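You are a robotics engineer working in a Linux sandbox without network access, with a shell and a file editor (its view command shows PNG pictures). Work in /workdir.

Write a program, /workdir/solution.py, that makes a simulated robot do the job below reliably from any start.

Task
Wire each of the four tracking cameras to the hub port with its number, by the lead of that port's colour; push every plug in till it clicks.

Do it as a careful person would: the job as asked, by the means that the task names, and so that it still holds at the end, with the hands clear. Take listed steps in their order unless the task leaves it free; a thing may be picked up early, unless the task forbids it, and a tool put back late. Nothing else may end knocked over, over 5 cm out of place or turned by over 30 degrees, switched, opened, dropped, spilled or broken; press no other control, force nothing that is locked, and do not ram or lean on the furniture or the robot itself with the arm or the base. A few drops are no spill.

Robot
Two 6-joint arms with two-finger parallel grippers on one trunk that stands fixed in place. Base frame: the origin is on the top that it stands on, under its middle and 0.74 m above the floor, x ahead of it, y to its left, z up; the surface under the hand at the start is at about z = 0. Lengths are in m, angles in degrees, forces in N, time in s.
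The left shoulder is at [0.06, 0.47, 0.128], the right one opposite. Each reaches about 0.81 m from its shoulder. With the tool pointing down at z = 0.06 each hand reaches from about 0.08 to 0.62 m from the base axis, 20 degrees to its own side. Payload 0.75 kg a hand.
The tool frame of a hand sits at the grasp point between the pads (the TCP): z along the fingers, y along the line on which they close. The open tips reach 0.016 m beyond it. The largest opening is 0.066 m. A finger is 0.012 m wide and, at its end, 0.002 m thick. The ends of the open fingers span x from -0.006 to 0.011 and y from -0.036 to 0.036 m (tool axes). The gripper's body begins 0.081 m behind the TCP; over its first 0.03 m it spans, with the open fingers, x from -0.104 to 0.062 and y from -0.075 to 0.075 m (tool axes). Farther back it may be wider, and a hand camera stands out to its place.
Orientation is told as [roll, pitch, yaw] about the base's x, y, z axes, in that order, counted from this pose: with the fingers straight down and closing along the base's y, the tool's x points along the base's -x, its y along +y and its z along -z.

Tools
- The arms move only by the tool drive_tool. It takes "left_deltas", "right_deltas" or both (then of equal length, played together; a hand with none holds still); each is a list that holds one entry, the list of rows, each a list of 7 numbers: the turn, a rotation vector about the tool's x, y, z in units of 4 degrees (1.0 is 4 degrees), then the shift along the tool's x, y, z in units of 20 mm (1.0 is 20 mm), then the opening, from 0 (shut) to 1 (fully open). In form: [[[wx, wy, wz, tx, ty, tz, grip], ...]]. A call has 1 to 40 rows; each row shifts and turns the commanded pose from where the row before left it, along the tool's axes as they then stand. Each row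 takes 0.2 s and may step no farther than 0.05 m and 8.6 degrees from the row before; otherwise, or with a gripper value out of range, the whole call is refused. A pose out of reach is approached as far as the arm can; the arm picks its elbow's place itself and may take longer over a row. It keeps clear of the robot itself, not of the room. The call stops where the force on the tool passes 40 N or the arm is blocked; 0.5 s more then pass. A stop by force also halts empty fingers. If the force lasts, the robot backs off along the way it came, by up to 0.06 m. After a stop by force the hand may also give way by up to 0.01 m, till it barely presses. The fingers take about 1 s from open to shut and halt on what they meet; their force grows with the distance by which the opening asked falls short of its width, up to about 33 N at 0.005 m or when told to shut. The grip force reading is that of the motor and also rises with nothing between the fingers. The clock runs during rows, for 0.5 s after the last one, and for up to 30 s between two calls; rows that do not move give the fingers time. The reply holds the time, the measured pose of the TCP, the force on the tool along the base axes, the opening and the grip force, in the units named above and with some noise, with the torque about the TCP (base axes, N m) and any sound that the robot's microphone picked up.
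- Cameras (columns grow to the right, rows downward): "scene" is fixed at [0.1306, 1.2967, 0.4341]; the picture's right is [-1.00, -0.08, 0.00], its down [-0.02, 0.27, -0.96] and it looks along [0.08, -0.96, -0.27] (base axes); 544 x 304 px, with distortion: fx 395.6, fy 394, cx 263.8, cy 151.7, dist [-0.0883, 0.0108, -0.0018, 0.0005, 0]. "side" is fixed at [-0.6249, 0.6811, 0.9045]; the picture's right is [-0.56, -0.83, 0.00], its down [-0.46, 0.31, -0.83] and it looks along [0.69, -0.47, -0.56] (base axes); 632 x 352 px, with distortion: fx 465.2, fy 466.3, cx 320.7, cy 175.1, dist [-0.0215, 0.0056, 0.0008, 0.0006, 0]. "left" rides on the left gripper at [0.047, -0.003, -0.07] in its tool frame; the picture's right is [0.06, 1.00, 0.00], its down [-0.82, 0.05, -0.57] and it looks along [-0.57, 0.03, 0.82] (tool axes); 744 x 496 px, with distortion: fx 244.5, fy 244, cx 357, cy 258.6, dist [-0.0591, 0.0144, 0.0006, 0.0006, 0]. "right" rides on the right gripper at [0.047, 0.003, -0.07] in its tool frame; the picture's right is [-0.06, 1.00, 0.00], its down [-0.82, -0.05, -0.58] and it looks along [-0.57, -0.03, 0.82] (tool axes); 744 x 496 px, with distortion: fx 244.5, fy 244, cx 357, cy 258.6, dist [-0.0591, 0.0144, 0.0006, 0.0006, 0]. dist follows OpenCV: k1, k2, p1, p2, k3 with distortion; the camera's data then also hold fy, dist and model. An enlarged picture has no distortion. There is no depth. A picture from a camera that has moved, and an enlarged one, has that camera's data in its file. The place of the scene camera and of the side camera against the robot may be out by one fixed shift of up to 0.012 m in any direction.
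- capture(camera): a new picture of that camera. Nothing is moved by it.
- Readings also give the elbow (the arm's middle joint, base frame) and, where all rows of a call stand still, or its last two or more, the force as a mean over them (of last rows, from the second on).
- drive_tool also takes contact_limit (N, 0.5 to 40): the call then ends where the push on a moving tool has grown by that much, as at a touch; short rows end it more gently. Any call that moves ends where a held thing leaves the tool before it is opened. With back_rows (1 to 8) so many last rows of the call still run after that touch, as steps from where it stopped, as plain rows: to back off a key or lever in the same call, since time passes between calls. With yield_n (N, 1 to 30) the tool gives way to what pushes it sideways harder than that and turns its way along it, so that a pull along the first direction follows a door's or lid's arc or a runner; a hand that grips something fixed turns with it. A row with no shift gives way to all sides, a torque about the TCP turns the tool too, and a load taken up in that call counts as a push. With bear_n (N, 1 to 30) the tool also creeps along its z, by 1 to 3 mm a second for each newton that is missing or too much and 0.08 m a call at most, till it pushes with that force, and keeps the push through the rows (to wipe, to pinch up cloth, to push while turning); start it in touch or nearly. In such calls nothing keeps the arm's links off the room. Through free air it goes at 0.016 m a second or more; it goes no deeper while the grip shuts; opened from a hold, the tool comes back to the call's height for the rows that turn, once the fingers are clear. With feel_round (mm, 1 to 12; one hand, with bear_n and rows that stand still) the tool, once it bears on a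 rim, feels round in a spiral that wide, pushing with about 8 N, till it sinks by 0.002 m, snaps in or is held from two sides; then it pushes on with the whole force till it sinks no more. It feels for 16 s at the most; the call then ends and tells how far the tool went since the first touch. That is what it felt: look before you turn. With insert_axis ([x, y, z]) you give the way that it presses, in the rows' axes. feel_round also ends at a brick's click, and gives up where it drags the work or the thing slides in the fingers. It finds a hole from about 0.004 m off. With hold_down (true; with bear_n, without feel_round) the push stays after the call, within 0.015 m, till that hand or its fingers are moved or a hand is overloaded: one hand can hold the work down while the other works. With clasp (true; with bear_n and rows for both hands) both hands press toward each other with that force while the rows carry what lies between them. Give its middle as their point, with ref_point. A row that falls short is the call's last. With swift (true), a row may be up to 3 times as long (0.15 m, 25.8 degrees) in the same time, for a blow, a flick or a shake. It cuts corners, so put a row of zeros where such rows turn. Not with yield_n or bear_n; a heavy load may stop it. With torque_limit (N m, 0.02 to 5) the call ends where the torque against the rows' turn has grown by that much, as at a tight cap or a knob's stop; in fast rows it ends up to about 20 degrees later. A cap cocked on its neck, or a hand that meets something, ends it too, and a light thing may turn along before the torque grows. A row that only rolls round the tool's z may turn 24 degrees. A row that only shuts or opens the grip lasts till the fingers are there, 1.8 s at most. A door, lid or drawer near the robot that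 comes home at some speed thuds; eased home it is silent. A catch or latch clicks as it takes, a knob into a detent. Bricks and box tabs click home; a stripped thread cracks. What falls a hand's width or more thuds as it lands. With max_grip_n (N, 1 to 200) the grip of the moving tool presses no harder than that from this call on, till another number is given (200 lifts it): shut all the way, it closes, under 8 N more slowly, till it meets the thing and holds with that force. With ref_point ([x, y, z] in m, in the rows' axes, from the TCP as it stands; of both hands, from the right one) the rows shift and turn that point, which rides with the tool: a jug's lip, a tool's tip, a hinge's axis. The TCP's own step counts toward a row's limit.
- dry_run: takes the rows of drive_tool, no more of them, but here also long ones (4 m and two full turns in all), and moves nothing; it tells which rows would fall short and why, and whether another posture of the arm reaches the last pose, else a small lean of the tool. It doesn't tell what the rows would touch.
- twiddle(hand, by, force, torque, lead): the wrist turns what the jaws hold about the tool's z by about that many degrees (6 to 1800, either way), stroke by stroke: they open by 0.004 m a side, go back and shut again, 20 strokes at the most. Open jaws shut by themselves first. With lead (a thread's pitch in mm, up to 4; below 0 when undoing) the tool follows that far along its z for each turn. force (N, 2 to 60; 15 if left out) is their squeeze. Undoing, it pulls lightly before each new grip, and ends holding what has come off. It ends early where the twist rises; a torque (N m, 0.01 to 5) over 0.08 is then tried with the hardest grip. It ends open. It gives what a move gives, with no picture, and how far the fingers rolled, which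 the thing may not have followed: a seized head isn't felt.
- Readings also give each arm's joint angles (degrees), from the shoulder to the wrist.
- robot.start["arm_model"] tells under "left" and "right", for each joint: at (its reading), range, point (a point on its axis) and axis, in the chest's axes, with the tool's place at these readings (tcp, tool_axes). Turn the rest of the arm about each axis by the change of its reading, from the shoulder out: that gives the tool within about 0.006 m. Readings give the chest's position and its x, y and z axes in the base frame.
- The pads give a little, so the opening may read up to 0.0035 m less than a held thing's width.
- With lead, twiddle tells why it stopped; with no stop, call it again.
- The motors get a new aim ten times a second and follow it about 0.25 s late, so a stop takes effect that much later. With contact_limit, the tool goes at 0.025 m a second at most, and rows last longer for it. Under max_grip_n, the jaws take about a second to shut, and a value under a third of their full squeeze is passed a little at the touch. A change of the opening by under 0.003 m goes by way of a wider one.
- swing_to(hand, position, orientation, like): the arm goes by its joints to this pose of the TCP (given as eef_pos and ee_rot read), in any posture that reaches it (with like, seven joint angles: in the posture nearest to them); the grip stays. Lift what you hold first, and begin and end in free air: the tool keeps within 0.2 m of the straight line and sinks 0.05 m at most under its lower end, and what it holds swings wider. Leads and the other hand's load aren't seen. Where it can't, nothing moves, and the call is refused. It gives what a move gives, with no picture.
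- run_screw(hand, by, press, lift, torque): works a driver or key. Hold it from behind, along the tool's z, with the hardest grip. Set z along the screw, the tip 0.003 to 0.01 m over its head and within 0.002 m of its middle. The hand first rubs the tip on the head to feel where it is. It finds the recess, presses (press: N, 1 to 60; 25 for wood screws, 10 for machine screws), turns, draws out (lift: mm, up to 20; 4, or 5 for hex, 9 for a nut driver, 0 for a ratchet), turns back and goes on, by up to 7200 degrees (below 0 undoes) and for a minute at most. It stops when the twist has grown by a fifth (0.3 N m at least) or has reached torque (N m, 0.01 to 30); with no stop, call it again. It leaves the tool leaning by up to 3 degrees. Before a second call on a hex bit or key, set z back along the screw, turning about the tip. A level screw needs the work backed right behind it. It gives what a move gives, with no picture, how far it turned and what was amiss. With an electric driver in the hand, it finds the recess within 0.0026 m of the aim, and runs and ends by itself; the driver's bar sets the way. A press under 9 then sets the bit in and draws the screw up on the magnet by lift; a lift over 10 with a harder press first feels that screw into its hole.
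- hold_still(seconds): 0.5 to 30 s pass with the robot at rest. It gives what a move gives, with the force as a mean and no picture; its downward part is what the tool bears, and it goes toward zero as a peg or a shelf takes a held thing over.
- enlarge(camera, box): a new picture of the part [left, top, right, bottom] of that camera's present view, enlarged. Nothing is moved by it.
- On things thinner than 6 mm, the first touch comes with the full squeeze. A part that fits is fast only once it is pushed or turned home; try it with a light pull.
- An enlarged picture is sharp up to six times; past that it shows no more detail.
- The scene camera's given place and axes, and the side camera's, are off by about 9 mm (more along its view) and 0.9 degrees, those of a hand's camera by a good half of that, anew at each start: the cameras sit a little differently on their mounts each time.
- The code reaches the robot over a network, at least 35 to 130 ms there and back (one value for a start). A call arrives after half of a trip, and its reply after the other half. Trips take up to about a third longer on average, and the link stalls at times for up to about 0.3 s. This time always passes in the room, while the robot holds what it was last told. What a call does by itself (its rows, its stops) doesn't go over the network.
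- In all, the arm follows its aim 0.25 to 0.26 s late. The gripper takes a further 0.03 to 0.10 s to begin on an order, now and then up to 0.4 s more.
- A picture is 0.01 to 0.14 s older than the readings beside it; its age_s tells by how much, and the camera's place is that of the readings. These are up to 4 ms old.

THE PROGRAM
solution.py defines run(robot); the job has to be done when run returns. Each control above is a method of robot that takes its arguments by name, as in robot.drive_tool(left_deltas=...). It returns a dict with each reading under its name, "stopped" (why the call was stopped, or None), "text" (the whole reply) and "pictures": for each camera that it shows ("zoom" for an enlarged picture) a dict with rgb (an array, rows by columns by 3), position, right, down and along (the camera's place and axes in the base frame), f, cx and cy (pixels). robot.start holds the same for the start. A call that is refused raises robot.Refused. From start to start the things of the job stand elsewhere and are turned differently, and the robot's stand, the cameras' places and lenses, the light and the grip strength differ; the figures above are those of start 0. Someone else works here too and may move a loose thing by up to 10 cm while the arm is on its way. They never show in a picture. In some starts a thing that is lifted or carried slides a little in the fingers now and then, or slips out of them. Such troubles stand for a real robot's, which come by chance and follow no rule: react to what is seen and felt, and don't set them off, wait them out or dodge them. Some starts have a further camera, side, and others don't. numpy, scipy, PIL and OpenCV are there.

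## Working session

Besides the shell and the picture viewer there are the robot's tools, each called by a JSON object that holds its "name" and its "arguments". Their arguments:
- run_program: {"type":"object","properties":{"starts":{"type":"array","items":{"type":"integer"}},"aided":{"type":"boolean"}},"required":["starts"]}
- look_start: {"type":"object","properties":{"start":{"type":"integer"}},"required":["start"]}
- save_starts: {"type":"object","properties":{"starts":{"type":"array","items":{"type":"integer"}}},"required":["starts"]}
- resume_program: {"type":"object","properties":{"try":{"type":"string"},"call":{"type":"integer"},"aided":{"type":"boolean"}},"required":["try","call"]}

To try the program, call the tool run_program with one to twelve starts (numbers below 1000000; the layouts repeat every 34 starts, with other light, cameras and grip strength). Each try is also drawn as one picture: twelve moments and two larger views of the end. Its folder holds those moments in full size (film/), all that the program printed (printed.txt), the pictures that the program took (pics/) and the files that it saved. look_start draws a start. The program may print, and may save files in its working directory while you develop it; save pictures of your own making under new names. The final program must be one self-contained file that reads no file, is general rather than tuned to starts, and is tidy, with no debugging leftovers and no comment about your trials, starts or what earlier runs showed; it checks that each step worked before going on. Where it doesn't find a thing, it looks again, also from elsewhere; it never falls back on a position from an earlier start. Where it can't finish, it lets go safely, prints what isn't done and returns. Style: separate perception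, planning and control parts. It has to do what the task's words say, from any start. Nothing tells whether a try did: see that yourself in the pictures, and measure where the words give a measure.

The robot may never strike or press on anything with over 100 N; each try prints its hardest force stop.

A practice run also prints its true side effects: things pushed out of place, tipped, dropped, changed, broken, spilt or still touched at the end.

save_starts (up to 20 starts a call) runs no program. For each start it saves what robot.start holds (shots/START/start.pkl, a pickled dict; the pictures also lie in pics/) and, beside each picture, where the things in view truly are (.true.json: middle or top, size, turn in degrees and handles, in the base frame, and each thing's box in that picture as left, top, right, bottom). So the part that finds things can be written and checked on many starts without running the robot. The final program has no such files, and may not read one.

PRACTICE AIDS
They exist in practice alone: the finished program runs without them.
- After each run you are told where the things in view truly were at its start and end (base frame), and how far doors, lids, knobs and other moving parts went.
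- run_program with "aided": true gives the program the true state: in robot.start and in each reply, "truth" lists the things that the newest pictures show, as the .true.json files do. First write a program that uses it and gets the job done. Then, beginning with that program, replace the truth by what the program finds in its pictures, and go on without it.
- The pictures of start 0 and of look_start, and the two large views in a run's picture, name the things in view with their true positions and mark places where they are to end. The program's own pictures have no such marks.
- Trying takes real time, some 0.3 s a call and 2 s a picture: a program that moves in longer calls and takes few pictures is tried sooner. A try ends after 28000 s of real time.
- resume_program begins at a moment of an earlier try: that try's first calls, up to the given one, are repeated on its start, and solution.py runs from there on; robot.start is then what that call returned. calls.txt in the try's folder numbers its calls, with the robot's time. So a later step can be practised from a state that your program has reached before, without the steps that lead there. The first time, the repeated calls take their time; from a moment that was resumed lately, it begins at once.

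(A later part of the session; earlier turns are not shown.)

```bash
        return -apply(inverse(self.frame), points)[..., 0]

    def face_x(self, y):
        origin, normal = self.frame[:3, 3], self.frame[:3, 0]
        return origin[0] - (y - origin[1]) * normal[1] / normal[0]

    def keep_off(self, tool):
        return shifted(tool, -max(CARRY_GAP - self.gap(tool[:3, 3]), 0) * self.frame[:3, 0])


def gripper_points(opening):
    """Points on the outside of the gripper, in the tool frame."""
    half = opening / 2
    sections = np.array([(-0.003, 0.008, half + 0.003, 0.0165), (-0.015, 0.015, half + 0.018, -0.015),
                         (-0.028, 0.025, half + 0.034, -0.045)])
    sections = np.vstack([np.linspace(a, b, 4) for a, b in zip(sections, sections[1:])]
                         + [[(-0.022, 0.022, 0.075, z) for z in (-0.078, -0.1)],
                            [(-0.104, -0.06, 0.024, z) for z in (-0.081, -0.125)],
                            [(0.04, 0.062, 0.02, -0.06), (-0.04, 0.04, 0.04, -0.16)]])
    return np.array([(x, y, z) for front, back, side, z in sections
                     for x in np.linspace(front, back, 3) for y in np.linspace(-side, side, 5)])


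class Room:
    """What a gripper has to keep clear of: the rail, plugs already in, and the robot's own feet."""

    def __init__(self, rail, arms):
        self.rail = rail
        self.posts = [(np.zeros(2), 0.045, 0.6)]
        for arm in arms:
            self.posts += [(arm.shoulder[:2], 0.105, 0.011), (arm.shoulder[:2], 0.068, 0.17)]

    def clearance(self, name, tool, opening):
        points = apply(tool, gripper_points(opening))
        gaps = [np.maximum(np.linalg.norm(points[:, :2] - middle, axis=1) - radius, points[:, 2] - top)
                for middle, radius, top in self.posts]
        for socket in self.rail.sockets:
            local = apply(inverse(socket.level(name)), points)
            boxes = [((0.05, 0, 0.015), (0.05, 0.075, 0.06))]
            if socket.filled:
                boxes.append(((-0.03, 0, 0), (0.03, 0.009, 0.008)))
            gaps += [np.max(np.abs(local - middle) - half, axis=1) for middle, half in boxes]
        return float(np.min(gaps))


EOF
cat > src/h_plan.py <<'EOF'
# ------------------------------------------------------------------------ grasps

HOVER = 0.07            # height over a grasp from which the plug is first looked at
STAND_OFF = 0.042       # from a plug's nose to its socket, where lining up begins
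CARRY_GAP = 0.11        # least distance from the rail at which a plug is carried or put down
LEAD_SPAN = 0.56        # how far apart a lead's plugs may be without a pull
ENTRY_PITCHES = (25, 31, 19, 37, 42)


class Grasp:
    """A way to hold a lying plug: by its sides (yaw 0 or 180) or end to end (yaw 90 or -90).

    End to end, the fingertips rest on the metal tip and the boot and pinch the top of the body.
    That needs no room beside the plug, and a change of pitch to `release_pitch` rolls it over.
    """

    def __init__(self, yaw, pitch, roll=0.0, release_pitch=None):
        self.yaw, self.pitch, self.roll = yaw, pitch, roll
        self.release_pitch = pitch if release_pitch is None else release_pitch
        self.endwise = abs(yaw) == 90
        self.width = BODY[0] if self.endwise else BODY[1]
        self.opening = self.width + (0.011 if self.endwise else 0.013)
        self.cost = abs(pitch - 25) / 25 + abs(roll) / 20 + 1.5 * self.endwise

    def tool(self, plug, lift=0.0, shallow=False):
        """The tool's pose at the grasp, or `lift` before it on the way in."""
        yaw = heading(plug) + self.yaw
        turn = tool_turn(yaw, self.pitch, self.roll)
        tips = np.array([(0.008, side * (self.opening / 2 + 0.002), 0.0165) for side in (-1, 1)])
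        middle = (0, 0, 0.0165) if self.endwise else (0.001, 0, 0.0135)
        depth = -0.004 if self.endwise else 0.002 if shallow and not self.roll else 0.006
        down = tool_turn(yaw, 0, self.roll)[:, 2]
        sink = (np.min((tips - middle) @ turn[2]) + depth) / -down[2]
        way_in = tool_turn(yaw, self.pitch / 3, self.roll)[:, 2]
        return pose(plug[:3, 3] - turn @ middle + sink * down - lift * way_in, turn)

    def released(self):
        return Grasp(self.yaw, self.release_pitch)


def seated(socket, gap=-TIP[0]):
    """The pose of a plug whose nose is `gap` short of a socket; all the way in by default."""
    return socket @ pose((-gap - NOSE, 0, 0))


class Planner:
    """Chooses hands, grasps and places to put plugs down."""

    def __init__(self, rail, arms):
        self.rail, self.arms, self.room = rail, arms, Room(rail, arms)
        self.entries = {}

    def entry_pitches(self, arm, socket):
        """The pitches at which an arm can push a plug into a socket."""
        place = socket.level(arm.name)
        key = (arm.name, place.tobytes())
        if key not in self.entries:
            self.entries[key] = [pitch for pitch in ENTRY_PITCHES if arm.reaches(
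                *(Grasp(0, pitch).tool(seated(place, gap)) for gap in (-0.02, STAND_OFF + 0.02)))]
        return self.entries[key]

    def clearance(self, arm, grasp, plug):
        return min(self.room.clearance(arm.name, grasp.tool(plug, lift), grasp.opening)
                   for lift in (0, 0.03))

    def feasible(self, arm, grasp, plug, spare=0.0, room=0.014):
        """Whether an arm can make a grasp, with so much reach and room to spare."""
        tool = grasp.tool(plug)
        return (arm.spare_reach(tool) >= spare and self.clearance(arm, grasp, plug) >= room
                and arm.reaches(tool, arm.drawn_in(grasp.tool(plug, HOVER))))

    def direct(self, plug, socket, spare=0.0):
        """The arm and grasp that take a plug straight to its socket, or None."""
        if on_side(plug):
            return None
        options = [(arm, Grasp(0, pitch, roll)) for arm in self.arms
                   for pitch in self.entry_pitches(arm, socket)
                   for roll in ((0,) if spare else (0, 9, -9, 17, -17))]
        for arm, grasp in sorted(options, key=lambda option: option[1].cost):
            tool = grasp.tool(plug)
            if (arm.spare_reach(tool) >= spare and abs(arm.angles(tool)[0]) < 150
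                    and self.feasible(arm, grasp, plug, spare, 0.014 + spare / 2)):
                return arm, grasp
        return None

    def shift(self, plug, socket, other_end):
        """The arm, grasp and place that bring a plug to where it can be taken directly, or None."""
        if on_side(plug):
            grasps = [Grasp(yaw, 40, release_pitch=-17) for yaw in (90, -90)]
        else:
            grasps = [Grasp(yaw, pitch, roll) for yaw in (0, 180) for pitch in (25, 12, 38)
                      for roll in (0, 15, -15)]
            grasps += [Grasp(yaw, pitch) for yaw in (90, -90) for pitch in (28, 36, 15)]

        def cost(option):
            short = (0.004 if option[1].endwise else 0.016) - self.clearance(*option, plug)
            return option[1].cost + (4 + 300 * short if short > 0 else 0)

        options = [(arm, grasp) for arm in self.arms for grasp in grasps
                   if self.feasible(arm, grasp, plug, room=-0.02)]
        for arm, grasp in sorted(options, key=cost)[:6]:
            spot = self.spot(arm, grasp, plug, socket, other_end)
            if spot is not None:
                return arm, grasp, spot
        return None

    def spot(self, arm, grasp, plug, socket, other_end, around=None, clutter=()):
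        """The best place to put down a plug taken from `plug`; near `around`, if that is given."""
        if around is None:
            x, y, yaw = np.meshgrid(np.arange(0.12, 0.45, 0.02), np.arange(-0.5, 0.5, 0.02),
                                    heading(plug) * np.array([1, 0.67, 0.33, 0]))
        else:
            steps = np.arange(-0.048, 0.0481, 0.008)
            x, y, yaw = np.meshgrid(around[0, 3] + steps, around[1, 3] + steps, heading(around))
        places, yaw = np.c_[x.ravel(), y.ravel(), np.full(x.size, plug[2, 3])], yaw.ravel()
        way = np.linalg.norm(places - (plug if around is None else around)[:3, 3], axis=1)
        cost = way + 0.0005 * np.abs(yaw - heading(plug)) + 0.2 * crowding(places, yaw, clutter)
        if other_end is not None:
            cost += 5 * np.maximum(np.linalg.norm(places - other_end, axis=1) - LEAD_SPAN + 0.04, 0)
        allowed = (self.rail.gap(places) > CARRY_GAP - 0.01) & ((way > 0.05) | (around is not None))
        taken_at, release = arm.angles(grasp.tool(plug))[0], grasp.released()
        for i in np.flatnonzero(allowed)[np.argsort(cost[allowed])]:
            spot = pose(places[i], rot("z", yaw[i]))
            tool = release.tool(spot)
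            if (arm.spare_reach(tool) > 0.01 and abs(arm.angles(tool)[0] - taken_at) < 135
                    and self.direct(spot, socket, 0.035 if around is None else 0.02)
                    and self.feasible(arm, release, spot)):
                return spot
        return None

    def next_task(self, plugs, most_tries):
        """The socket to fill next, its plug and where that lead's other end is; or None.

        Plugs near the rail go first, while no plug that is in hangs over them.
        """
        tasks = []
        for colour in COLOURS:
            sockets = self.rail.of(colour)
            empty = [s for s in sockets if not s.filled]
            loose = sorted((p for p in plugs if p.colour == colour), key=lambda p: -p.score)
            loose = sorted(loose[:len(empty)], key=lambda p: p.pose[1, 3])
            if len(loose) == 1:
                empty = [min(empty, key=lambda s: distance(s.rough, loose[0].pose))]
            for socket, plug in zip(empty, loose):
                ends = [p.pose for p in loose if p is not plug] + [s.rough for s in sockets if s.filled]
                drags = len(loose) == 2 and distance(ends[0], socket.rough) > LEAD_SPAN
                cost = (min(self.rail.gap(plug.pose[:3, 3]), 0.25) + 0.06 * drags + 0.3 * plug.covered
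                        + 0.1 * max(socket.tries - 2, 0))
                if socket.tries < most_tries:
                    tasks.append((cost, socket, plug, ends[0][:3, 3] if ends else None))
        return min(tasks, key=lambda task: task[0])[1:] if tasks else None


def crowding(places, yaws, clutter):
    """How much other leads would be in the way of a plug at each place, from 0 to 1."""
    if not len(clutter):
        return np.zeros(len(places))
    off = clutter[None] - places[:, None, :2]
    cos, sin = np.cos(np.radians(yaws))[:, None], np.sin(np.radians(yaws))[:, None]
    along, across = cos * off[..., 0] + sin * off[..., 1], cos * off[..., 1] - sin * off[..., 0]
    nearest = np.hypot(np.maximum(np.abs(along) - 0.02, 0), across).min(axis=1)
    return np.clip((0.03 - nearest) / 0.02, 0, 1)


EOF
cat > src/k_hand.py <<'EOF'
# ======================================================================== control

FULL_OPENING = 0.066
SAG = np.array([0.0, 0.0, 0.007])
TRAVEL_HEIGHT, CARRY_HEIGHT = 0.15, 0.08


class Hand:
    """One arm with its gripper and camera.

    The joints are soft, so every move is commanded as a step from the measured pose.
    """

    def __init__(self, robot, name):
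        self.robot, self.name = robot, name
        self.side = 1.0 if name == "left" else -1.0
        self.arm = ArmModel(robot.start, name)
        self.gains = white_balance(robot.start["pictures"][name])
        self.grip, self.clicked = 1.0, False
        self.read(robot.start)
        self.aimed_turn = self.tool[:3, :3]
        # The camera in the tool frame: as the readings have it, and as it really sits.
        self.told_mount = inverse(self.tool) @ View(robot.start["pictures"][name], self.gains).pose
        self.mount = self.told_mount

    def read(self, reply):
        self.reply = reply
        self.tool = pose(reply[self.name + "_eef_pos"],
                         rot("xyz", reply[self.name + "_ee_rot"]) @ TOOL_DOWN)
        self.opening = reply[self.name + "_opening"]
        self.clicked |= any(sound in str(reply.get("heard")) for sound in ("snap", "click"))

    def holds(self):
        return self.grip == 0 and self.opening > 0.008

    def look(self, around=None, width=None):
        """A new picture: the whole view, or `width` pixels round a point, enlarged."""
        if around is None:
            picture = self.robot.capture(camera=self.name)["pictures"][self.name]
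        else:
            whole = View(self.robot.start["pictures"][self.name], self.gains)
            whole.place(self.tool @ self.mount)
            size = np.array([whole.width, whole.height])
            box = size * width / whole.width
            corner = np.clip(whole.project(around) - box / 2, 0, size - box)
            picture = self.robot.enlarge(camera=self.name, box=[
                int(v) for v in (*corner, *(corner + box))])["pictures"]["zoom"]
        view = View(picture, self.gains)
        self.tool = view.pose @ inverse(self.told_mount)
        view.place(self.tool @ self.mount)
        return view

    def calibrate(self, view):
        """Find how the camera sits from where it sees the fingertips; True if it saw them well."""
        seen_at, share = fit_fingers(view, self.tool, self.opening)
        if share < 0.7:
            return False
        self.mount = inverse(seen_at) @ view.pose
        view.place(self.tool @ self.mount)
        return True

    def swing(self, tool):
        """Go by the joints to a pose in free air, into the elbow-up posture."""
        angles = Rotation.from_matrix(tool[:3, :3] @ TOOL_DOWN).as_euler("xyz", degrees=True)
        self.read(self.robot.swing_to(hand=self.name, position=(tool[:3, 3] + SAG).tolist(),
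                                      orientation=angles.tolist(),
                                      like=self.arm.posture(tool).tolist()))
        self.aimed_turn = tool[:3, :3]

    def drive(self, rows, **options):
        """Play rows; True unless they were stopped."""
        rows = [[float(v) for v in (*row, self.grip)] for row in rows]
        for first in range(0, len(rows), 40):
            self.read(self.robot.drive_tool(**{self.name + "_deltas": [rows[first:first + 40]]},
                                            **options))
            if self.reply["stopped"]:
                self.aimed_turn = self.tool[:3, :3]
                return False
        return True

    def move(self, *tools, step=0.04, rest=1, **options):
        """Go through poses; True if the tool has come near the last one."""
        rows, last = [], self.tool
        for goal in tools:
            for new in self.arm.between(last, goal, step, 7.0):
                spin = new[:3, :3] @ last[:3, :3].T
                rows.append(np.r_[self.aimed_turn.T @ turn_vector(spin) / 4,
                                  self.aimed_turn.T @ (new - last)[:3, 3] / 0.02])
                self.aimed_turn, last = spin @ self.aimed_turn, new
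        return (self.drive(rows + [np.zeros(6)] * rest, **options)
                and distance(self.tool, tools[-1]) < 0.025)

    def travel(self, goal):
        """Take the empty hand over everything to a pose."""
        goal = self.arm.drawn_in(goal)
        if distance(self.tool, goal) < 0.04 and turn_between(self.tool, goal) < 15:
            return self.move(goal)
        return self.move(*self.arm.route(self.tool, goal, TRAVEL_HEIGHT))

    def carry(self, goal, rail):
        """Take a plug to a pose, low down and well in front of the rail."""
        return self.move(*self.arm.route(self.tool, goal, CARRY_HEIGHT, rail.keep_off)) and self.holds()

    def bear(self, way, force, rows, **options):
        """Creep along a direction for so many rows' time, until pushing with a force."""
        return self.drive([np.zeros(6)] * rows, bear_n=force,
                          insert_axis=(self.aimed_turn.T @ way).tolist(), **options)

    def set_opening(self, opening):
        self.grip = float(np.clip(opening / FULL_OPENING, 0, 1))
        self.drive([np.zeros(6)])

    def back_away(self, length=0.05):
        """Draw the fingers back and up."""
        return self.move(shifted(self.tool, length * unit(UP - self.tool[:3, 2])), step=0.02, rest=0)

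    def park(self):
        goal = pose((0.25, 0.42 * self.side, 0.22), tool_turn(0, 10))
        if distance(self.tool, goal) > 0.05 and not self.travel(goal):
            self.move(shifted(self.tool, max(0.2 - self.tool[2, 3], 0) * UP))
            self.swing(goal)


EOF
cat > src/m_skills.py <<'EOF'
# ------------------------------------------------------------------------ looking for things

def look_down(hand, x, y):
    """A picture from above of the table round a place, or of as near it as the hand gets."""
    yaw = 0.5 * np.degrees(np.arctan2(y - hand.arm.shoulder[1], x + 0.2))
    turn = tool_turn(yaw, 12)
    hand.travel(pose((x, y, 0.22) - 0.04 * rot("z", yaw)[:, 0], turn))
    return hand.look()


def loose_plugs(view, rail, colours, middle, half_size):
    """The plugs that a picture shows lying round a place, without those that are plugged in."""
    table = TableMap(view, pose(middle - BODY[2] / 2 * UP), half_size)
    plugs = []
    for colour in colours:
        taken = [seated(s.rough)[:3, 3] - view.eye for s in rail.of(colour) if s.filled]
        for score, place in table.plugs(colour):
            sight = unit(place[:3, 3] - view.eye)
            gap = rail.gap(place[:3, 3])
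            if (gap > (-0.025 if score > 0.82 else 0.02)
                    and all(np.linalg.norm(np.cross(sight, way)) > 0.035 for way in taken)):
                plugs.append(Plug(colour, place, score))
    return plugs


def sight_plug(view, rail, plug, radius):
    """Bring a plug up to date from a close picture; False if that doesn't show it."""
    finds = loose_plugs(view, rail, [plug.colour], plug.pose[:3, 3], (radius, radius))
    for find in sorted(finds, key=lambda find: 2 * distance(find.pose, plug.pose) - find.score):
        fitted, seen = measure_lying(view, plug.colour, find.pose, on_side(plug.pose))
        if seen > 0.4:
            plug.pose, plug.score = fitted, 1 + seen
            plug.covered, plug.crowded = surroundings(view, plug.colour, fitted)
            return True
    return False


def sight_socket(hand, socket, pitch):
    """Measure a socket from where the hand will line a plug up with it; False if it isn't seen."""
    hand.grip = 1.0
    for gap, lift in ((0.04, 0.02), (0.08, 0.04)):
        hand.travel(shifted(Grasp(0, pitch).tool(seated(socket.rough, gap)), lift * UP))
        view = hand.look()
        faces = [socket.rough @ pose((x, 0, 0)) for x in np.arange(-0.03, 0.031, 0.01)]
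        for _, found in find_sockets(view, faces, 0.06, 0.045, [socket.colour]):
            fitted, seen = fit_socket(hand.look(found[:3, 3], 250), socket.colour, found,
                                      [0.01] * 3 + [5] * 3)
            socket.close[hand.name] = fitted if seen.mean() > 0.6 else found
            return True
    return False


# ------------------------------------------------------------------------ taking and putting down

def close_in(hand, rail, plug, grasp):
    """Bring the open fingers round a plug from the hover; False if it is lost from sight."""
    hand.move(grasp.tool(plug.pose, 0.028))
    before = plug.pose
    if not sight_plug(hand.look(plug.pose[:3, 3], 420), rail, plug, 0.045):
        return False
    if distance(before, plug.pose) > 0.015 or on_side(before) != on_side(plug.pose):
        return False
    for lift in (0.018, 0.009):
        goal = grasp.tool(plug.pose, lift, plug.crowded)
        hand.move(goal, step=0.01, rest=0)
        if np.linalg.norm((hand.tool - goal)[:2, 3]) > 0.003:
            hand.move(grasp.tool(plug.pose, lift - 0.002, plug.crowded), rest=0)
    if grasp.endwise:
        hand.bear(-UP, 2, 5)
    else:
        hand.move(grasp.tool(plug.pose, -0.001, plug.crowded), step=0.004, rest=0, contact_limit=12)
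    return True


def grip_plug(hand, plug, grasp):
    """Shut the fingers and lift. Returns the plug's pose in the tool frame, or None."""
    held = inverse(hand.tool) @ plug.pose
    hand.set_opening(0)
    narrow = not grasp.endwise and hand.opening < grasp.width - 0.0022
    if narrow and hand.holds():
        plug.pose = pose(plug.pose[:3, 3], rot("z", heading(plug.pose)) @ rot("x", 90))
    if narrow or not -0.005 < hand.opening - grasp.width < 0.0015:
        hand.set_opening(grasp.opening)
        hand.back_away()
        return None
    hand.back_away(0.04)
    return pose(held[:3, 3] * (1, 0, 1), tool_turn(grasp.yaw, grasp.pitch).T) if hand.holds() else None


def set_down(hand, tool):
    """Lower what the hand holds from above a pose until it rests, and let go."""
    hand.move(shifted(tool, 0.016 * UP), step=0.02, rest=0)
    hand.bear(-UP, 2, 9)
    hand.set_opening(hand.opening + 0.013)
    hand.back_away()


# ------------------------------------------------------------------------ plugging in

class Entry:
    """One go at pushing a held plug into its socket."""

    def __init__(self, hand, socket, held):
        self.hand, self.colour, self.held = hand, socket.colour, held
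        self.seen = socket.close[hand.name]
        self.mouth = self.seen[:3, 3]
        self.level = rot("z", (heading(self.seen) + heading(socket.rough)) / 2)
        self.way = self.level[:, 0]

    def nose(self):
        return apply(self.hand.tool @ self.held, (NOSE, 0, 0))

    def offset(self):
        """How far the nose is in, left of and above the socket's middle."""
        return (self.nose() - self.mouth) @ self.level

    def tool(self, gap):
        return pose(self.mouth - gap * self.way, self.seen[:3, :3]) @ inverse(
            self.held @ pose((NOSE, 0, 0)))

    def sight(self, plug_too):
        """Measure the socket against the plug; False if the plug is not made out."""
        hand = self.hand
        view = hand.look(apply(hand.tool @ self.held, (0.012, 0, 0)), 300)
        if plug_too:
            plug = measure_held(view, self.colour, hand.tool @ self.held)
            if plug is None:
                return False
            self.held = inverse(hand.tool) @ plug
        fitted, seen = fit_socket(view, self.colour, self.seen, [0.0015, 0.004, 0.004, 0.5, 0.5, 0.5],
                                  0.003, hidden_by_hand(view, hand.tool @ self.held))
        if seen[:, :2].sum() > 1.5 and seen[:, 2:].sum() > 1.5:
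            self.seen = pose(fitted[:3, 3], self.seen[:3, :3])
            # The readings tilt what the camera sees; the socket's true axis is level.
            self.mouth = self.nose() - self.level @ apply(inverse(self.seen), self.nose())
        return True

    def has_room(self):
        """Whether the plug, as it is held, goes home before the fingers meet the socket's face."""
        ahead = apply(inverse(self.held), gripper_points(self.hand.opening))
        return (ahead[ahead[:, 2] < 0.08, 0].max() < BODY[0] / 2 - 0.002
                and self.hand.arm.spare_reach(self.tool(-TIP[0])) > -0.012)

    def line_up(self):
        """Bring the nose from the stand-off to just before the socket; False if that fails."""
        if not self.sight(True) or not self.has_room():
            return False
        self.hand.move(self.tool(0.03), step=0.01)
        if not self.sight(True) or not self.has_room():
            return False
        self.hand.move(self.tool(0.016), step=0.01)
        self.sight(False)
        for gap in (0.011, 0.008, 0.006, 0.005, 0.004):
            self.hand.move(self.tool(gap), step=0.01, rest=0)
            if gap < 0.01 and np.linalg.norm(self.offset()[1:]) < 0.0009:
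                break
        return self.hand.holds()

    def push(self, force):
        length = TIP[0] - self.offset()[0] + force / 2000
        self.hand.move(shifted(self.hand.tool, length * self.way), step=0.0025, rest=0,
                       contact_limit=force)

    def holds_fast(self):
        """Whether the plug stays in under a light pull."""
        before = self.offset()[0]
        self.hand.bear(-self.way, 2, 6)
        return self.hand.holds() and before - self.offset()[0] < 0.0015

    def push_home(self, feel):
        """Push until the plug clicks, feeling round for the opening if asked; True if it is in."""
        hand = self.hand
        hand.clicked = False
        self.push(19)
        if feel and not hand.clicked and self.offset()[0] < TIP[0] / 2:
            hand.bear(self.way, 16, 2, feel_round=4)
        if not hand.clicked and self.offset()[0] > TIP[0] / 3:
            self.push(26)
        depth = self.offset()[0]
        return depth > TIP[0] / 2 and (hand.clicked or (depth > TIP[0] - 0.003 and self.holds_fast()))


def plug_in(hand, rail, socket, held):
    """Carry a held plug to its socket and push it home; if that fails, it stays in the hand."""
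    entry = Entry(hand, socket, held)
    if not hand.carry(entry.tool(STAND_OFF), rail):
        return False
    for attempt in range(3):
        if not entry.line_up():
            return False
        if entry.push_home(feel=attempt > 0):
            hand.set_opening(hand.opening + 0.014)
            hand.back_away()
            return sits_in_socket(hand.look(), socket.colour, entry.seen)
        hand.move(shifted(hand.tool, -(STAND_OFF + entry.offset()[0]) * entry.way), step=0.006)
        if not hand.holds():
            break
    return False


EOF
cat > src/p_job.py <<'EOF'
# ======================================================================== job

MOST_TRIES = 12         # of taking or moving a plug, for each socket
MOST_SEARCHES = 10


class Job:
    def __init__(self, robot):
        self.robot = robot
        self.hands = {name: Hand(robot, name) for name in HANDS}
        self.rail = self.planner = None
        self.plugs = []

    def use(self, name):
        """A hand, with the other one out of its way."""
        for hand in self.hands.values():
            if hand.name != name:
                hand.park()
        return self.hands[name]

    def get_ready(self):
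        """Bring both arms into their working posture and find how their cameras sit."""
        for hand in self.hands.values():
            hand.swing(pose((0.13, 0.3 * hand.side, 0.26), tool_turn(0, 0)))
        for hand in self.hands.values():
            for x, y, pitch in ((0.13, 0.3, 0), (0.17, 0.24, -10), (0.2, 0.3, -15)):
                hand.move(pose((x, y * hand.side, 0.26), tool_turn(0, pitch)))
                if hand.calibrate(hand.look()):
                    break

    def find_rail(self):
        """Look along the rail until both sockets of every colour are known."""
        pictures, blind = [], itertools.cycle((0.19, 0.32, 0.26, 0.38))
        for y, back in itertools.product((0.22, 0.36, 0.08, 0.46, 0.22), (0.14,)):
            for hand in self.hands.values():
                x = self.rail.face_x(y * hand.side) - back if self.rail else next(blind)
                hand.travel(pose((max(x, 0.17 if y < 0.3 else 0.26), y * hand.side, 0.17),
                                 tool_turn(0, 36)))
                view = hand.look()
                faces = [pose((x, view.eye[1], 0.036), rot("z", yaw)) for yaw in (-7, 7)
                         for x in view.eye[0] + np.arange(0.1, 0.42, 0.02)]
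                finds = find_sockets(view, faces, 0.42, 0.05)
                if finds:
                    pictures.append((view.eye, finds))
                    self.rail = Rail(pictures)
                if y > 0.3 or y < 0.1:
                    hand.park()
            if self.rail and len(self.rail.sockets) == 2 * len(COLOURS):
                break
        if self.rail:
            self.planner = Planner(self.rail, [hand.arm for hand in self.hands.values()])

    def missing(self):
        """The colours of which fewer plugs have been seen clearly than sockets are empty."""
        return [colour for colour in COLOURS
                if sum(p.colour == colour and p.score > 0.82 for p in self.plugs)
                < sum(not s.filled for s in self.rail.of(colour))]

    def note(self, plugs):
        """Add plugs to those known; of two sightings of one plug the clearer is kept."""
        known, self.plugs = self.plugs + plugs, []
        for plug in sorted(known, key=lambda plug: -plug.score):
            if all(p.colour != plug.colour or distance(p.pose, plug.pose) > 0.06 for p in self.plugs):
                self.plugs.append(plug)

    def look_for_plugs(self, hand, x, y):
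        view = look_down(hand, x, y)
        middle = np.array([*hand.tool[:2, 3], BODY[2] / 2])
        self.note(loose_plugs(view, self.rail, self.missing(), middle, (0.2, 0.3)))

    def search(self, offset):
        """Look over the table strip by strip until no plug is missing."""
        for y in (0.3, 0.08, 0.48):
            for name, hand in self.hands.items():
                first, last = 0.1 if y < 0.4 else 0.26, self.rail.face_x(y * hand.side) - 0.07
                for x in np.linspace(last, first, int(np.ceil(abs(last - first) / 0.14)) + 1):
                    if self.missing():
                        self.look_for_plugs(self.use(name), x + offset, (y - offset) * hand.side)

    def take(self, hand, plug, grasp, room):
        """Take a plug as planned. Returns its pose in the tool frame, or None to plan again."""
        planned_for, was_covered = plug.pose, plug.covered
        hand.grip = grasp.opening / FULL_OPENING
        hand.travel(grasp.tool(plug.pose, HOVER))
        if not sight_plug(hand.look(), self.rail, plug, 0.13):
            self.plugs.remove(plug)
            self.look_for_plugs(hand, *planned_for[:2, 3])
            return None
        if (distance(planned_for, plug.pose) > 0.045 or on_side(plug.pose) != on_side(planned_for)
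                or abs(wrap(heading(plug.pose) - heading(planned_for))) > 25
                or (plug.covered and not was_covered)
                or not self.planner.feasible(hand.arm, grasp, plug.pose, room=room)):
            return None
        if not close_in(hand, self.rail, plug, grasp):
            return None
        return grip_plug(hand, plug, grasp)

    def put_down(self, hand, plug, grasp, spot, socket, other_end):
        """Carry a plug to a place and set it down where no other lead lies."""
        release = grasp.released()
        if hand.carry(release.tool(spot, 0.055), self.rail):
            clutter = TableMap(hand.look(), pose(spot[:3, 3] - BODY[2] / 2 * UP), (0.1, 0.1)).clutter(
                plug.colour)
            free = self.planner.spot(hand.arm, grasp, plug.pose, socket, other_end, spot, clutter)
            spot = spot if free is None else free
            hand.move(release.tool(spot, 0.04), rest=0)
            plug.pose, plug.covered = spot, False
        else:
            plug.pose = pose((*hand.tool[:2, 3], spot[2, 3]), spot[:3, :3])
        if hand.holds():
            set_down(hand, release.tool(plug.pose))

    def work_on(self, socket, plug, other_end):
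        """One step toward filling a socket: measure it, move its plug within reach, or plug in."""
        socket.tries += 1
        direct = self.planner.direct(plug.pose, socket)
        if direct is None:
            plan = self.planner.shift(plug.pose, socket, other_end)
            if plan is None:
                self.plugs.remove(plug)
                return
            arm, grasp, spot = plan
            hand = self.use(arm.name)
            room = min(self.planner.clearance(arm, grasp, plug.pose) - 0.012, 0.006)
            if self.take(hand, plug, grasp, room) is not None:
                self.put_down(hand, plug, grasp, spot, socket, other_end)
            return
        arm, grasp = direct
        hand = self.use(arm.name)
        if arm.name not in socket.close:
            socket.tries -= sight_socket(hand, socket, grasp.pitch)
            return
        held = self.take(hand, plug, grasp, 0.008)
        if held is None:
            return
        socket.filled = plug_in(hand, self.rail, socket, held)
        if hand.holds():
            spot = seated(socket.level(hand.name), CARRY_GAP)
            spot[2, 3] = plug.pose[2, 3]
            self.put_down(hand, plug, grasp, spot, socket, other_end)
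        else:
            self.plugs.remove(plug)

    def wire(self):
        searches = 0
        while any(not s.filled and s.tries < MOST_TRIES for s in self.rail.sockets):
            task = self.planner.next_task(self.plugs, MOST_TRIES)
            if task is not None:
                self.work_on(*task)
            elif searches < MOST_SEARCHES:
                self.search((0, 0.04, -0.03)[searches % 3])
                searches += 1
            else:
                return

    def do(self):
        self.get_ready()
        self.find_rail()
        if self.rail is not None:
            self.wire()

    def finish(self):
        """Let go safely, take the hands clear and tell what is not done."""
        for hand in self.hands.values():
            if hand.holds():
                set_down(hand, hand.tool)
            hand.grip = 1.0
            hand.park()
        for colour in COLOURS:
            filled = sum(s.filled for s in self.rail.of(colour)) if self.rail else 0
            if filled < 2:
                print(f"Not done: the {colour} lead has {filled} of its 2 plugs in.")


def run(robot):
    job = Job(robot)
    try:
        job.do()
    except robot.Refused as refusal:
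        print("Stopped, as the robot refused a call:", refusal)
    job.finish()
EOF
python3 - <<'EOF'
p='/workdir/src/a_head.py'; t=open(p).read()
t=t.replace('''def heading(matrix):''','''def distance(first, second):
    return float(np.linalg.norm(first[:3, 3] - second[:3, 3]))


def turn_between(first, second):
    return float(np.linalg.norm(turn_vector(first[:3, :3].T @ second[:3, :3])))


def heading(matrix):''')
open(p,'w').write(t)
EOF
cat > dbg.py <<'EOF'


# ---- development only
import pickle as _pk, functools as _ft, traceback as _tb, time as _tm
_LOG=[]; _T=[]; _NOW=[0.0]; _CALL=[0]
def D(T): return '%s %s'%(np.round(T[:3,3]*1000,1).tolist(),np.round(Rotation.from_matrix(T[:3,:3]).as_euler('xyz',degrees=True),0).astype(int).tolist())
def say(*a): _T.append('%5.0f c%-3d '%(_NOW[0],_CALL[0])+' '.join(str(x) for x in a))
def keep(tag,**kw):
    for k,v in kw.items():
        if isinstance(v,View):
            kw[k]=dict(pose=v.pose,n=getattr(v,'n',None),hand=getattr(v,'hand',None))
    _LOG.append((tag,kw))
def dump():
    _pk.dump(_LOG,open('log.pkl','wb')); open('trace.txt','w').write('\n'.join(_T)+'\n')
def after(owner,name):
    def deco(f):
        g=getattr(owner,name) if owner else globals()[name]
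        def w(*a,**k):
            r=g(*a,**k); f(r,*a,**k); return r
        if owner: setattr(owner,name,w)
        else: globals()[name]=w
    return deco
def G(g): return 'grasp(%d,%d,%d)'%(g.yaw,g.pitch,g.roll)
_N=[0]; _STAT={}
def stat(k): _STAT[k]=_STAT.get(k,0)+1
@after(Hand,'look')
def _(v,h,*a,**k):
    _CALL[0]+=1; v.n=_N[0]; v.hand=h.name; _N[0]+=1; keep('look',view=v,tool=h.tool,opening=h.opening)
@after(Hand,'read')
def _(r,h,reply):
    _NOW[0]=reply['time']; _CALL[0]+=('arm_model' not in reply)
    extra=[l for l in reply['text'].split('\n') if not l.startswith(('left_','right_','chest','time','left joints','right joints'))]
    if extra and 'arm_model' not in reply: say('    !',h.name,' | '.join(extra)[:260].replace('the force on the tool changed by as much as was asked; the commanded pose now lies on the row\'s line, as far along as the tool got','LIMIT'))
@after(Hand,'move')
def _(r,h,*tools,**k):
    if not r and 'contact_limit' not in k: say('    ! move short',h.name,D(h.tool),'wanted',D(tools[-1])); stat('short')
@after(Hand,'calibrate')
def _(r,h,v): say('calib',h.name,r,D(inverse(h.told_mount)@h.mount))
@after(None,'find_sockets')
def _(r,v,*a,**k):
    say('  sockets #%d'%v.n,[(c[0],int(T[0,3]*1000),int(T[1,3]*1000),int(T[2,3]*1000)) for c,T in r])
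    for c,T in r: keep('socket',view=v,socket=T)
@after(None,'loose_plugs')
def _(r,v,*a):
    say('  loose #%d'%v.n,[(p.colour[0],round(float(p.score),2),int(p.pose[0,3]*1000),int(p.pose[1,3]*1000),int(heading(p.pose))) for p in r])
@after(None,'measure_lying')
def _(r,v,c,g,w): keep('plug',view=v,plug=r[0],colour=c,guess=g,kind='lying'); say('  lying #%d'%v.n,c,D(r[0]),round(r[1],2))
@after(None,'surroundings')
def _(r,v,c,p):
    if any(r): say('    covered' if r[0] else '    crowded')
@after(None,'measure_held')
def _(r,v,c,g):
    keep('plug',view=v,plug=g if r is None else r,colour=c,guess=g,kind='held')
    if r is None: say('  held NOT FOUND #%d'%v.n); stat('heldfail')
    else: say('  held #%d change'%v.n,D(inverse(g)@r))
@after(Entry,'sight')
def _(r,e,p):
    keep('socket',view=_LOG[[i for i,l in enumerate(_LOG) if l[0]=='look'][-1]][1]['view'],socket=e.seen)
    say('  sight',r,'off',np.round(e.offset()*1000,1).tolist(),'sock',D(e.seen),'held',D(e.held))
@after(Entry,'line_up')
def _(r,e): say('  lined',r,np.round(e.offset()*1000,1).tolist())
@after(Entry,'push')
def _(r,e,f): say('  push',f,np.round(e.offset()*1000,1).tolist(),e.hand.clicked,e.hand.reply[e.hand.name+'_wrist_force'])
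@after(Entry,'push_home')
def _(r,e,feel):
    say('  home',r,np.round(e.offset()*1000,1).tolist())
    if not r: stat('miss')
    elif not e.hand.clicked: stat('silent')
@after(None,'sits_in_socket')
def _(r,v,c,s):
    keep('sits',view=v,colour=c,socket=s); say('  sits #%d'%v.n,c,r)
    if not r: stat('notsit')
@after(None,'close_in')
def _(r,h,rail,p,g): say('  closed in',r,np.round((h.tool-g.tool(p.pose,0,p.crowded))[:3,3]*1000,1).tolist())
@after(Hand,'set_opening')
def _(r,h,o):
    if o==0: say('  shut',h.opening)
@after(None,'grip_plug')
def _(r,h,p,g):
    if r is None: say('  GRIP FAILED'); stat('gripfail')
@after(None,'set_down')
def _(r,h,t): say('  set down',D(t)); stat('down')
@after(Planner,'shift')
def _(r,pl,plug,*a): say(' shift',None if r is None else (r[0].name,G(r[1]),D(r[2])))
@after(Planner,'next_task')
def _(r,pl,*a):
    if r: say('TASK',r[0].colour,'socket y',int(r[0].rough[1,3]*1000),'plug',D(r[1].pose),'gap',int(1000*pl.rail.gap(r[1].pose[:3,3])),'tries',r[0].tries)
@after(Job,'search')
def _(r,j,o): say('SEARCHED',j.missing()); stat('search')
_take=Job.take
def _take2(j,h,p,g,room):
    say(' take',h.name,G(g),'clear',round(1000*j.planner.clearance(h.arm,g,p.pose))); stat('take'); return _take(j,h,p,g,room)
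Job.take=_take2
_run=run
def run(robot):
    try: _run(robot)
    except Exception: say(_tb.format_exc()); print(_tb.format_exc()[-600:])
    finally: print(_STAT); dump()
EOF
python3 mk.py dbg.py; cat > t10.py <<'EOF'
from dev import *
import sys
for st in range(12):
    start=pickle.load(open(f'shots/{st}/start.pkl','rb'))
    arms=[S.ArmModel(start,n) for n in S.HANDS]
    log,get=looks(f'runs/011_start{st}')
    pics=[]
    for tag,kw in log:
        if tag=='rail': eye=kw['view']['pose'][:3,3]
        if tag=='sockets' and kw['f']: pics.append((eye,kw['f']))
    rail=S.Rail(pics); pl=S.Planner(rail,arms)
    plugs=[S.Plug(c,S.pose(p,S.rot('z',h)),1) for c,p,h,_ in truth(st)]
    print('start',st,len(rail.sockets),desc(rail.frame))
    while True:
        t=pl.next_task(plugs,5)
        if not t: break
        s,p,o=t; t0=time.time(); d=pl.direct(p.pose,s)
        g=lambda g:'(%d,%d,%d)'%(g.yaw,g.pitch,g.roll)
        msg='  %-6s y%4d plug %s gap %3d '%(s.colour,s.rough[1,3]*1000,np.round(p.pose[:2,3]*1000),rail.gap(p.pose[:3,3])*1000)
        if d is None:
            sh=pl.shift(p.pose,s,o)
            msg+='SHIFT '+('NONE' if sh is None else '%s%s c%d -> %s h%d '%(sh[0].name,g(sh[1]),1000*pl.clearance(sh[0],sh[1],p.pose),np.round(sh[2][:2,3]*1000),S.heading(sh[2])))
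            if sh: d=pl.direct(sh[2],s)
        if d: msg+=d[0].name+g(d[1])
        if 'SHIFT' in msg or d[1].cost>0.5: print(msg,'%.1fs'%(time.time()-t0))
        s.filled=True; plugs.remove(p)
EOF
python3 t10.py
```

```text
start 0 8 [429.8  59.3  41. ] [0.  0.  0.8]
  yellow y 103 plug [355. 298.] gap  71 left(0,25,-17) 0.0s
  red    y 152 plug [ 228. -274.] gap 206 SHIFT right(0,25,0) c65 -> [ 220. -140.] h-88 left(0,25,0) 0.3s
  blue   y-137 plug [ 127. -361.] gap 308 SHIFT right(-90,28,0) c4 -> [ 160. -320.] h-96 right(0,25,0) 0.3s
start 1 8 [358.6 -12.2  29.6] [0.  0.  0.5]
  yellow y   9 plug [366. 263.] gap  -9 SHIFT left(-90,28,0) c-7 -> [240. 120.] h89 left(0,25,0) 0.2s
  yellow y-351 plug [ 351. -380.] gap  10 SHIFT right(90,28,0) c2 -> [ 260. -400.] h-60 right(0,25,0) 0.2s
  green  y -39 plug [ 309. -233.] gap  51 SHIFT right(90,28,0) c32 -> [ 240. -100.] h-89 left(0,25,0) 0.3s
  green  y 327 plug [293. 409.] gap  62 left(0,25,-17) 0.1s
start 2 3 [461.4  22.7  15.9] [ 0.   0.  -1.7]
  blue   y-123 plug [144. 238.] gap 323 right(0,42,0) 0.0s
start 3 8 [309.   60.   31.8] [0.  0.  2.7]
  green  y  56 plug [ 304. -186.] gap  16 SHIFT right(90,28,0) c6 -> [200. -60.] h-84 left(0,25,0) 0.3s
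  green  y 419 plug [241. 454.] gap  49 left(0,25,-17) 0.1s
  yellow y 105 plug [220. 253.] gap  79 SHIFT left(180,38,0) c17 -> [180. 120.] h66 left(0,25,0) 0.5s
  red    y 154 plug [ 144. -309.] gap 182 SHIFT right(0,25,0) c40 -> [ 140. -180.] h-87 left(0,25,0) 0.3s
  blue   y  11 plug [  0. 329.] gap 296 SHIFT left(180,12,15) c23 -> [120. 300.] h66 left(0,25,0) 1.5s
start 4 7 [420.8 -10.6  23.1] [0.  0.  0.5]
  blue   y -79 plug [186. 269.] gap 232 SHIFT left(0,25,0) c83 -> [180. 200.] h94 right(0,31,0) 0.3s
start 5 6 [412.   11.2  39.1] [0.  0.  1.7]
  yellow y  25 plug [389. 260.] gap  15 SHIFT left(-90,28,0) c14 -> [300. 140.] h83 left(0,25,0) 0.3s
  red    y  77 plug [ 197. -311.] gap 224 SHIFT right(0,25,0) c76 -> [ 200. -180.] h-91 left(0,25,0) 0.3s
start 6 5 [453.4  52.1  38.4] [0.  0.  3.8]
  yellow y  91 plug [447. 421.] gap -18 SHIFT left(180,25,0) c18 -> [320. 300.] h83 left(0,25,0) 0.3s
  blue   y-164 plug [240. 274.] gap 198 SHIFT left(0,25,0) c87 -> [240. 180.] h92 right(0,31,0) 0.3s
start 7 7 [414.5   9.   39.8] [0. 0. 2.]
  yellow y-309 plug [ 389. -253.] gap  34 SHIFT right(90,28,0) c21 -> [ 300. -260.] h-89 right(0,25,0) 0.4s
  red    y 106 plug [ 362. -158.] gap  58 SHIFT right(90,28,0) c32 -> [ 300. -160.] h-88 left(0,31,0) 0.2s
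start 8 4 [468.6  11.7  38. ] [0.  0.  1.7]
  yellow y  49 plug [411. 349.] gap  47 SHIFT left(180,25,0) c24 -> [340. 220.] h91 left(0,25,0) 0.3s
  yellow y-316 plug [ 424. -294.] gap  53 SHIFT right(90,28,0) c21 -> [ 360. -300.] h-89 right(0,25,0) 0.2s
  red    y 101 plug [ 416. -160.] gap  57 left(0,42,17) 0.0s
start 9 7 [420.7  -8.4  33.8] [0.  0.  1.5]
  red    y 103 plug [ 363. -195.] gap  62 SHIFT right(0,38,0) c22 -> [320. -80.] h-62 left(0,25,0) 0.3s
start 10 5 [428.8 -41.4  35. ] [ 0.  0. -4.]
  yellow y-348 plug [ 337. -418.] gap  65 right(0,25,17) 0.1s
  red    y  64 plug [ 250. -373.] gap 155 SHIFT right(0,25,0) c49 -> [ 180. -200.] h-92 left(0,31,0) 0.2s
  blue   y-220 plug [104. 316.] gap 348 SHIFT left(0,25,15) c42 -> [120. 200.] h63 right(0,31,0) 0.3s
start 11 8 [459.5 -29.3  19.8] [ 0.   0.  -1.7]
  yellow y -32 plug [403. 226.] gap  64 SHIFT left(180,25,0) c20 -> [340. 100.] h73 right(0,25,0) 0.3s
  yellow y-387 plug [ 427. -401.] gap  21 SHIFT right(90,15,0) c-12 -> [ 340. -400.] h-57 right(0,25,0) 0.2s
  green  y 329 plug [427. 411.] gap  45 left(0,25,-17) 0.1s
  blue   y-125 plug [334. 395.] gap 138 SHIFT left(0,25,0) c34 -> [260. 180.] h87 right(0,31,0) 0.3s
```

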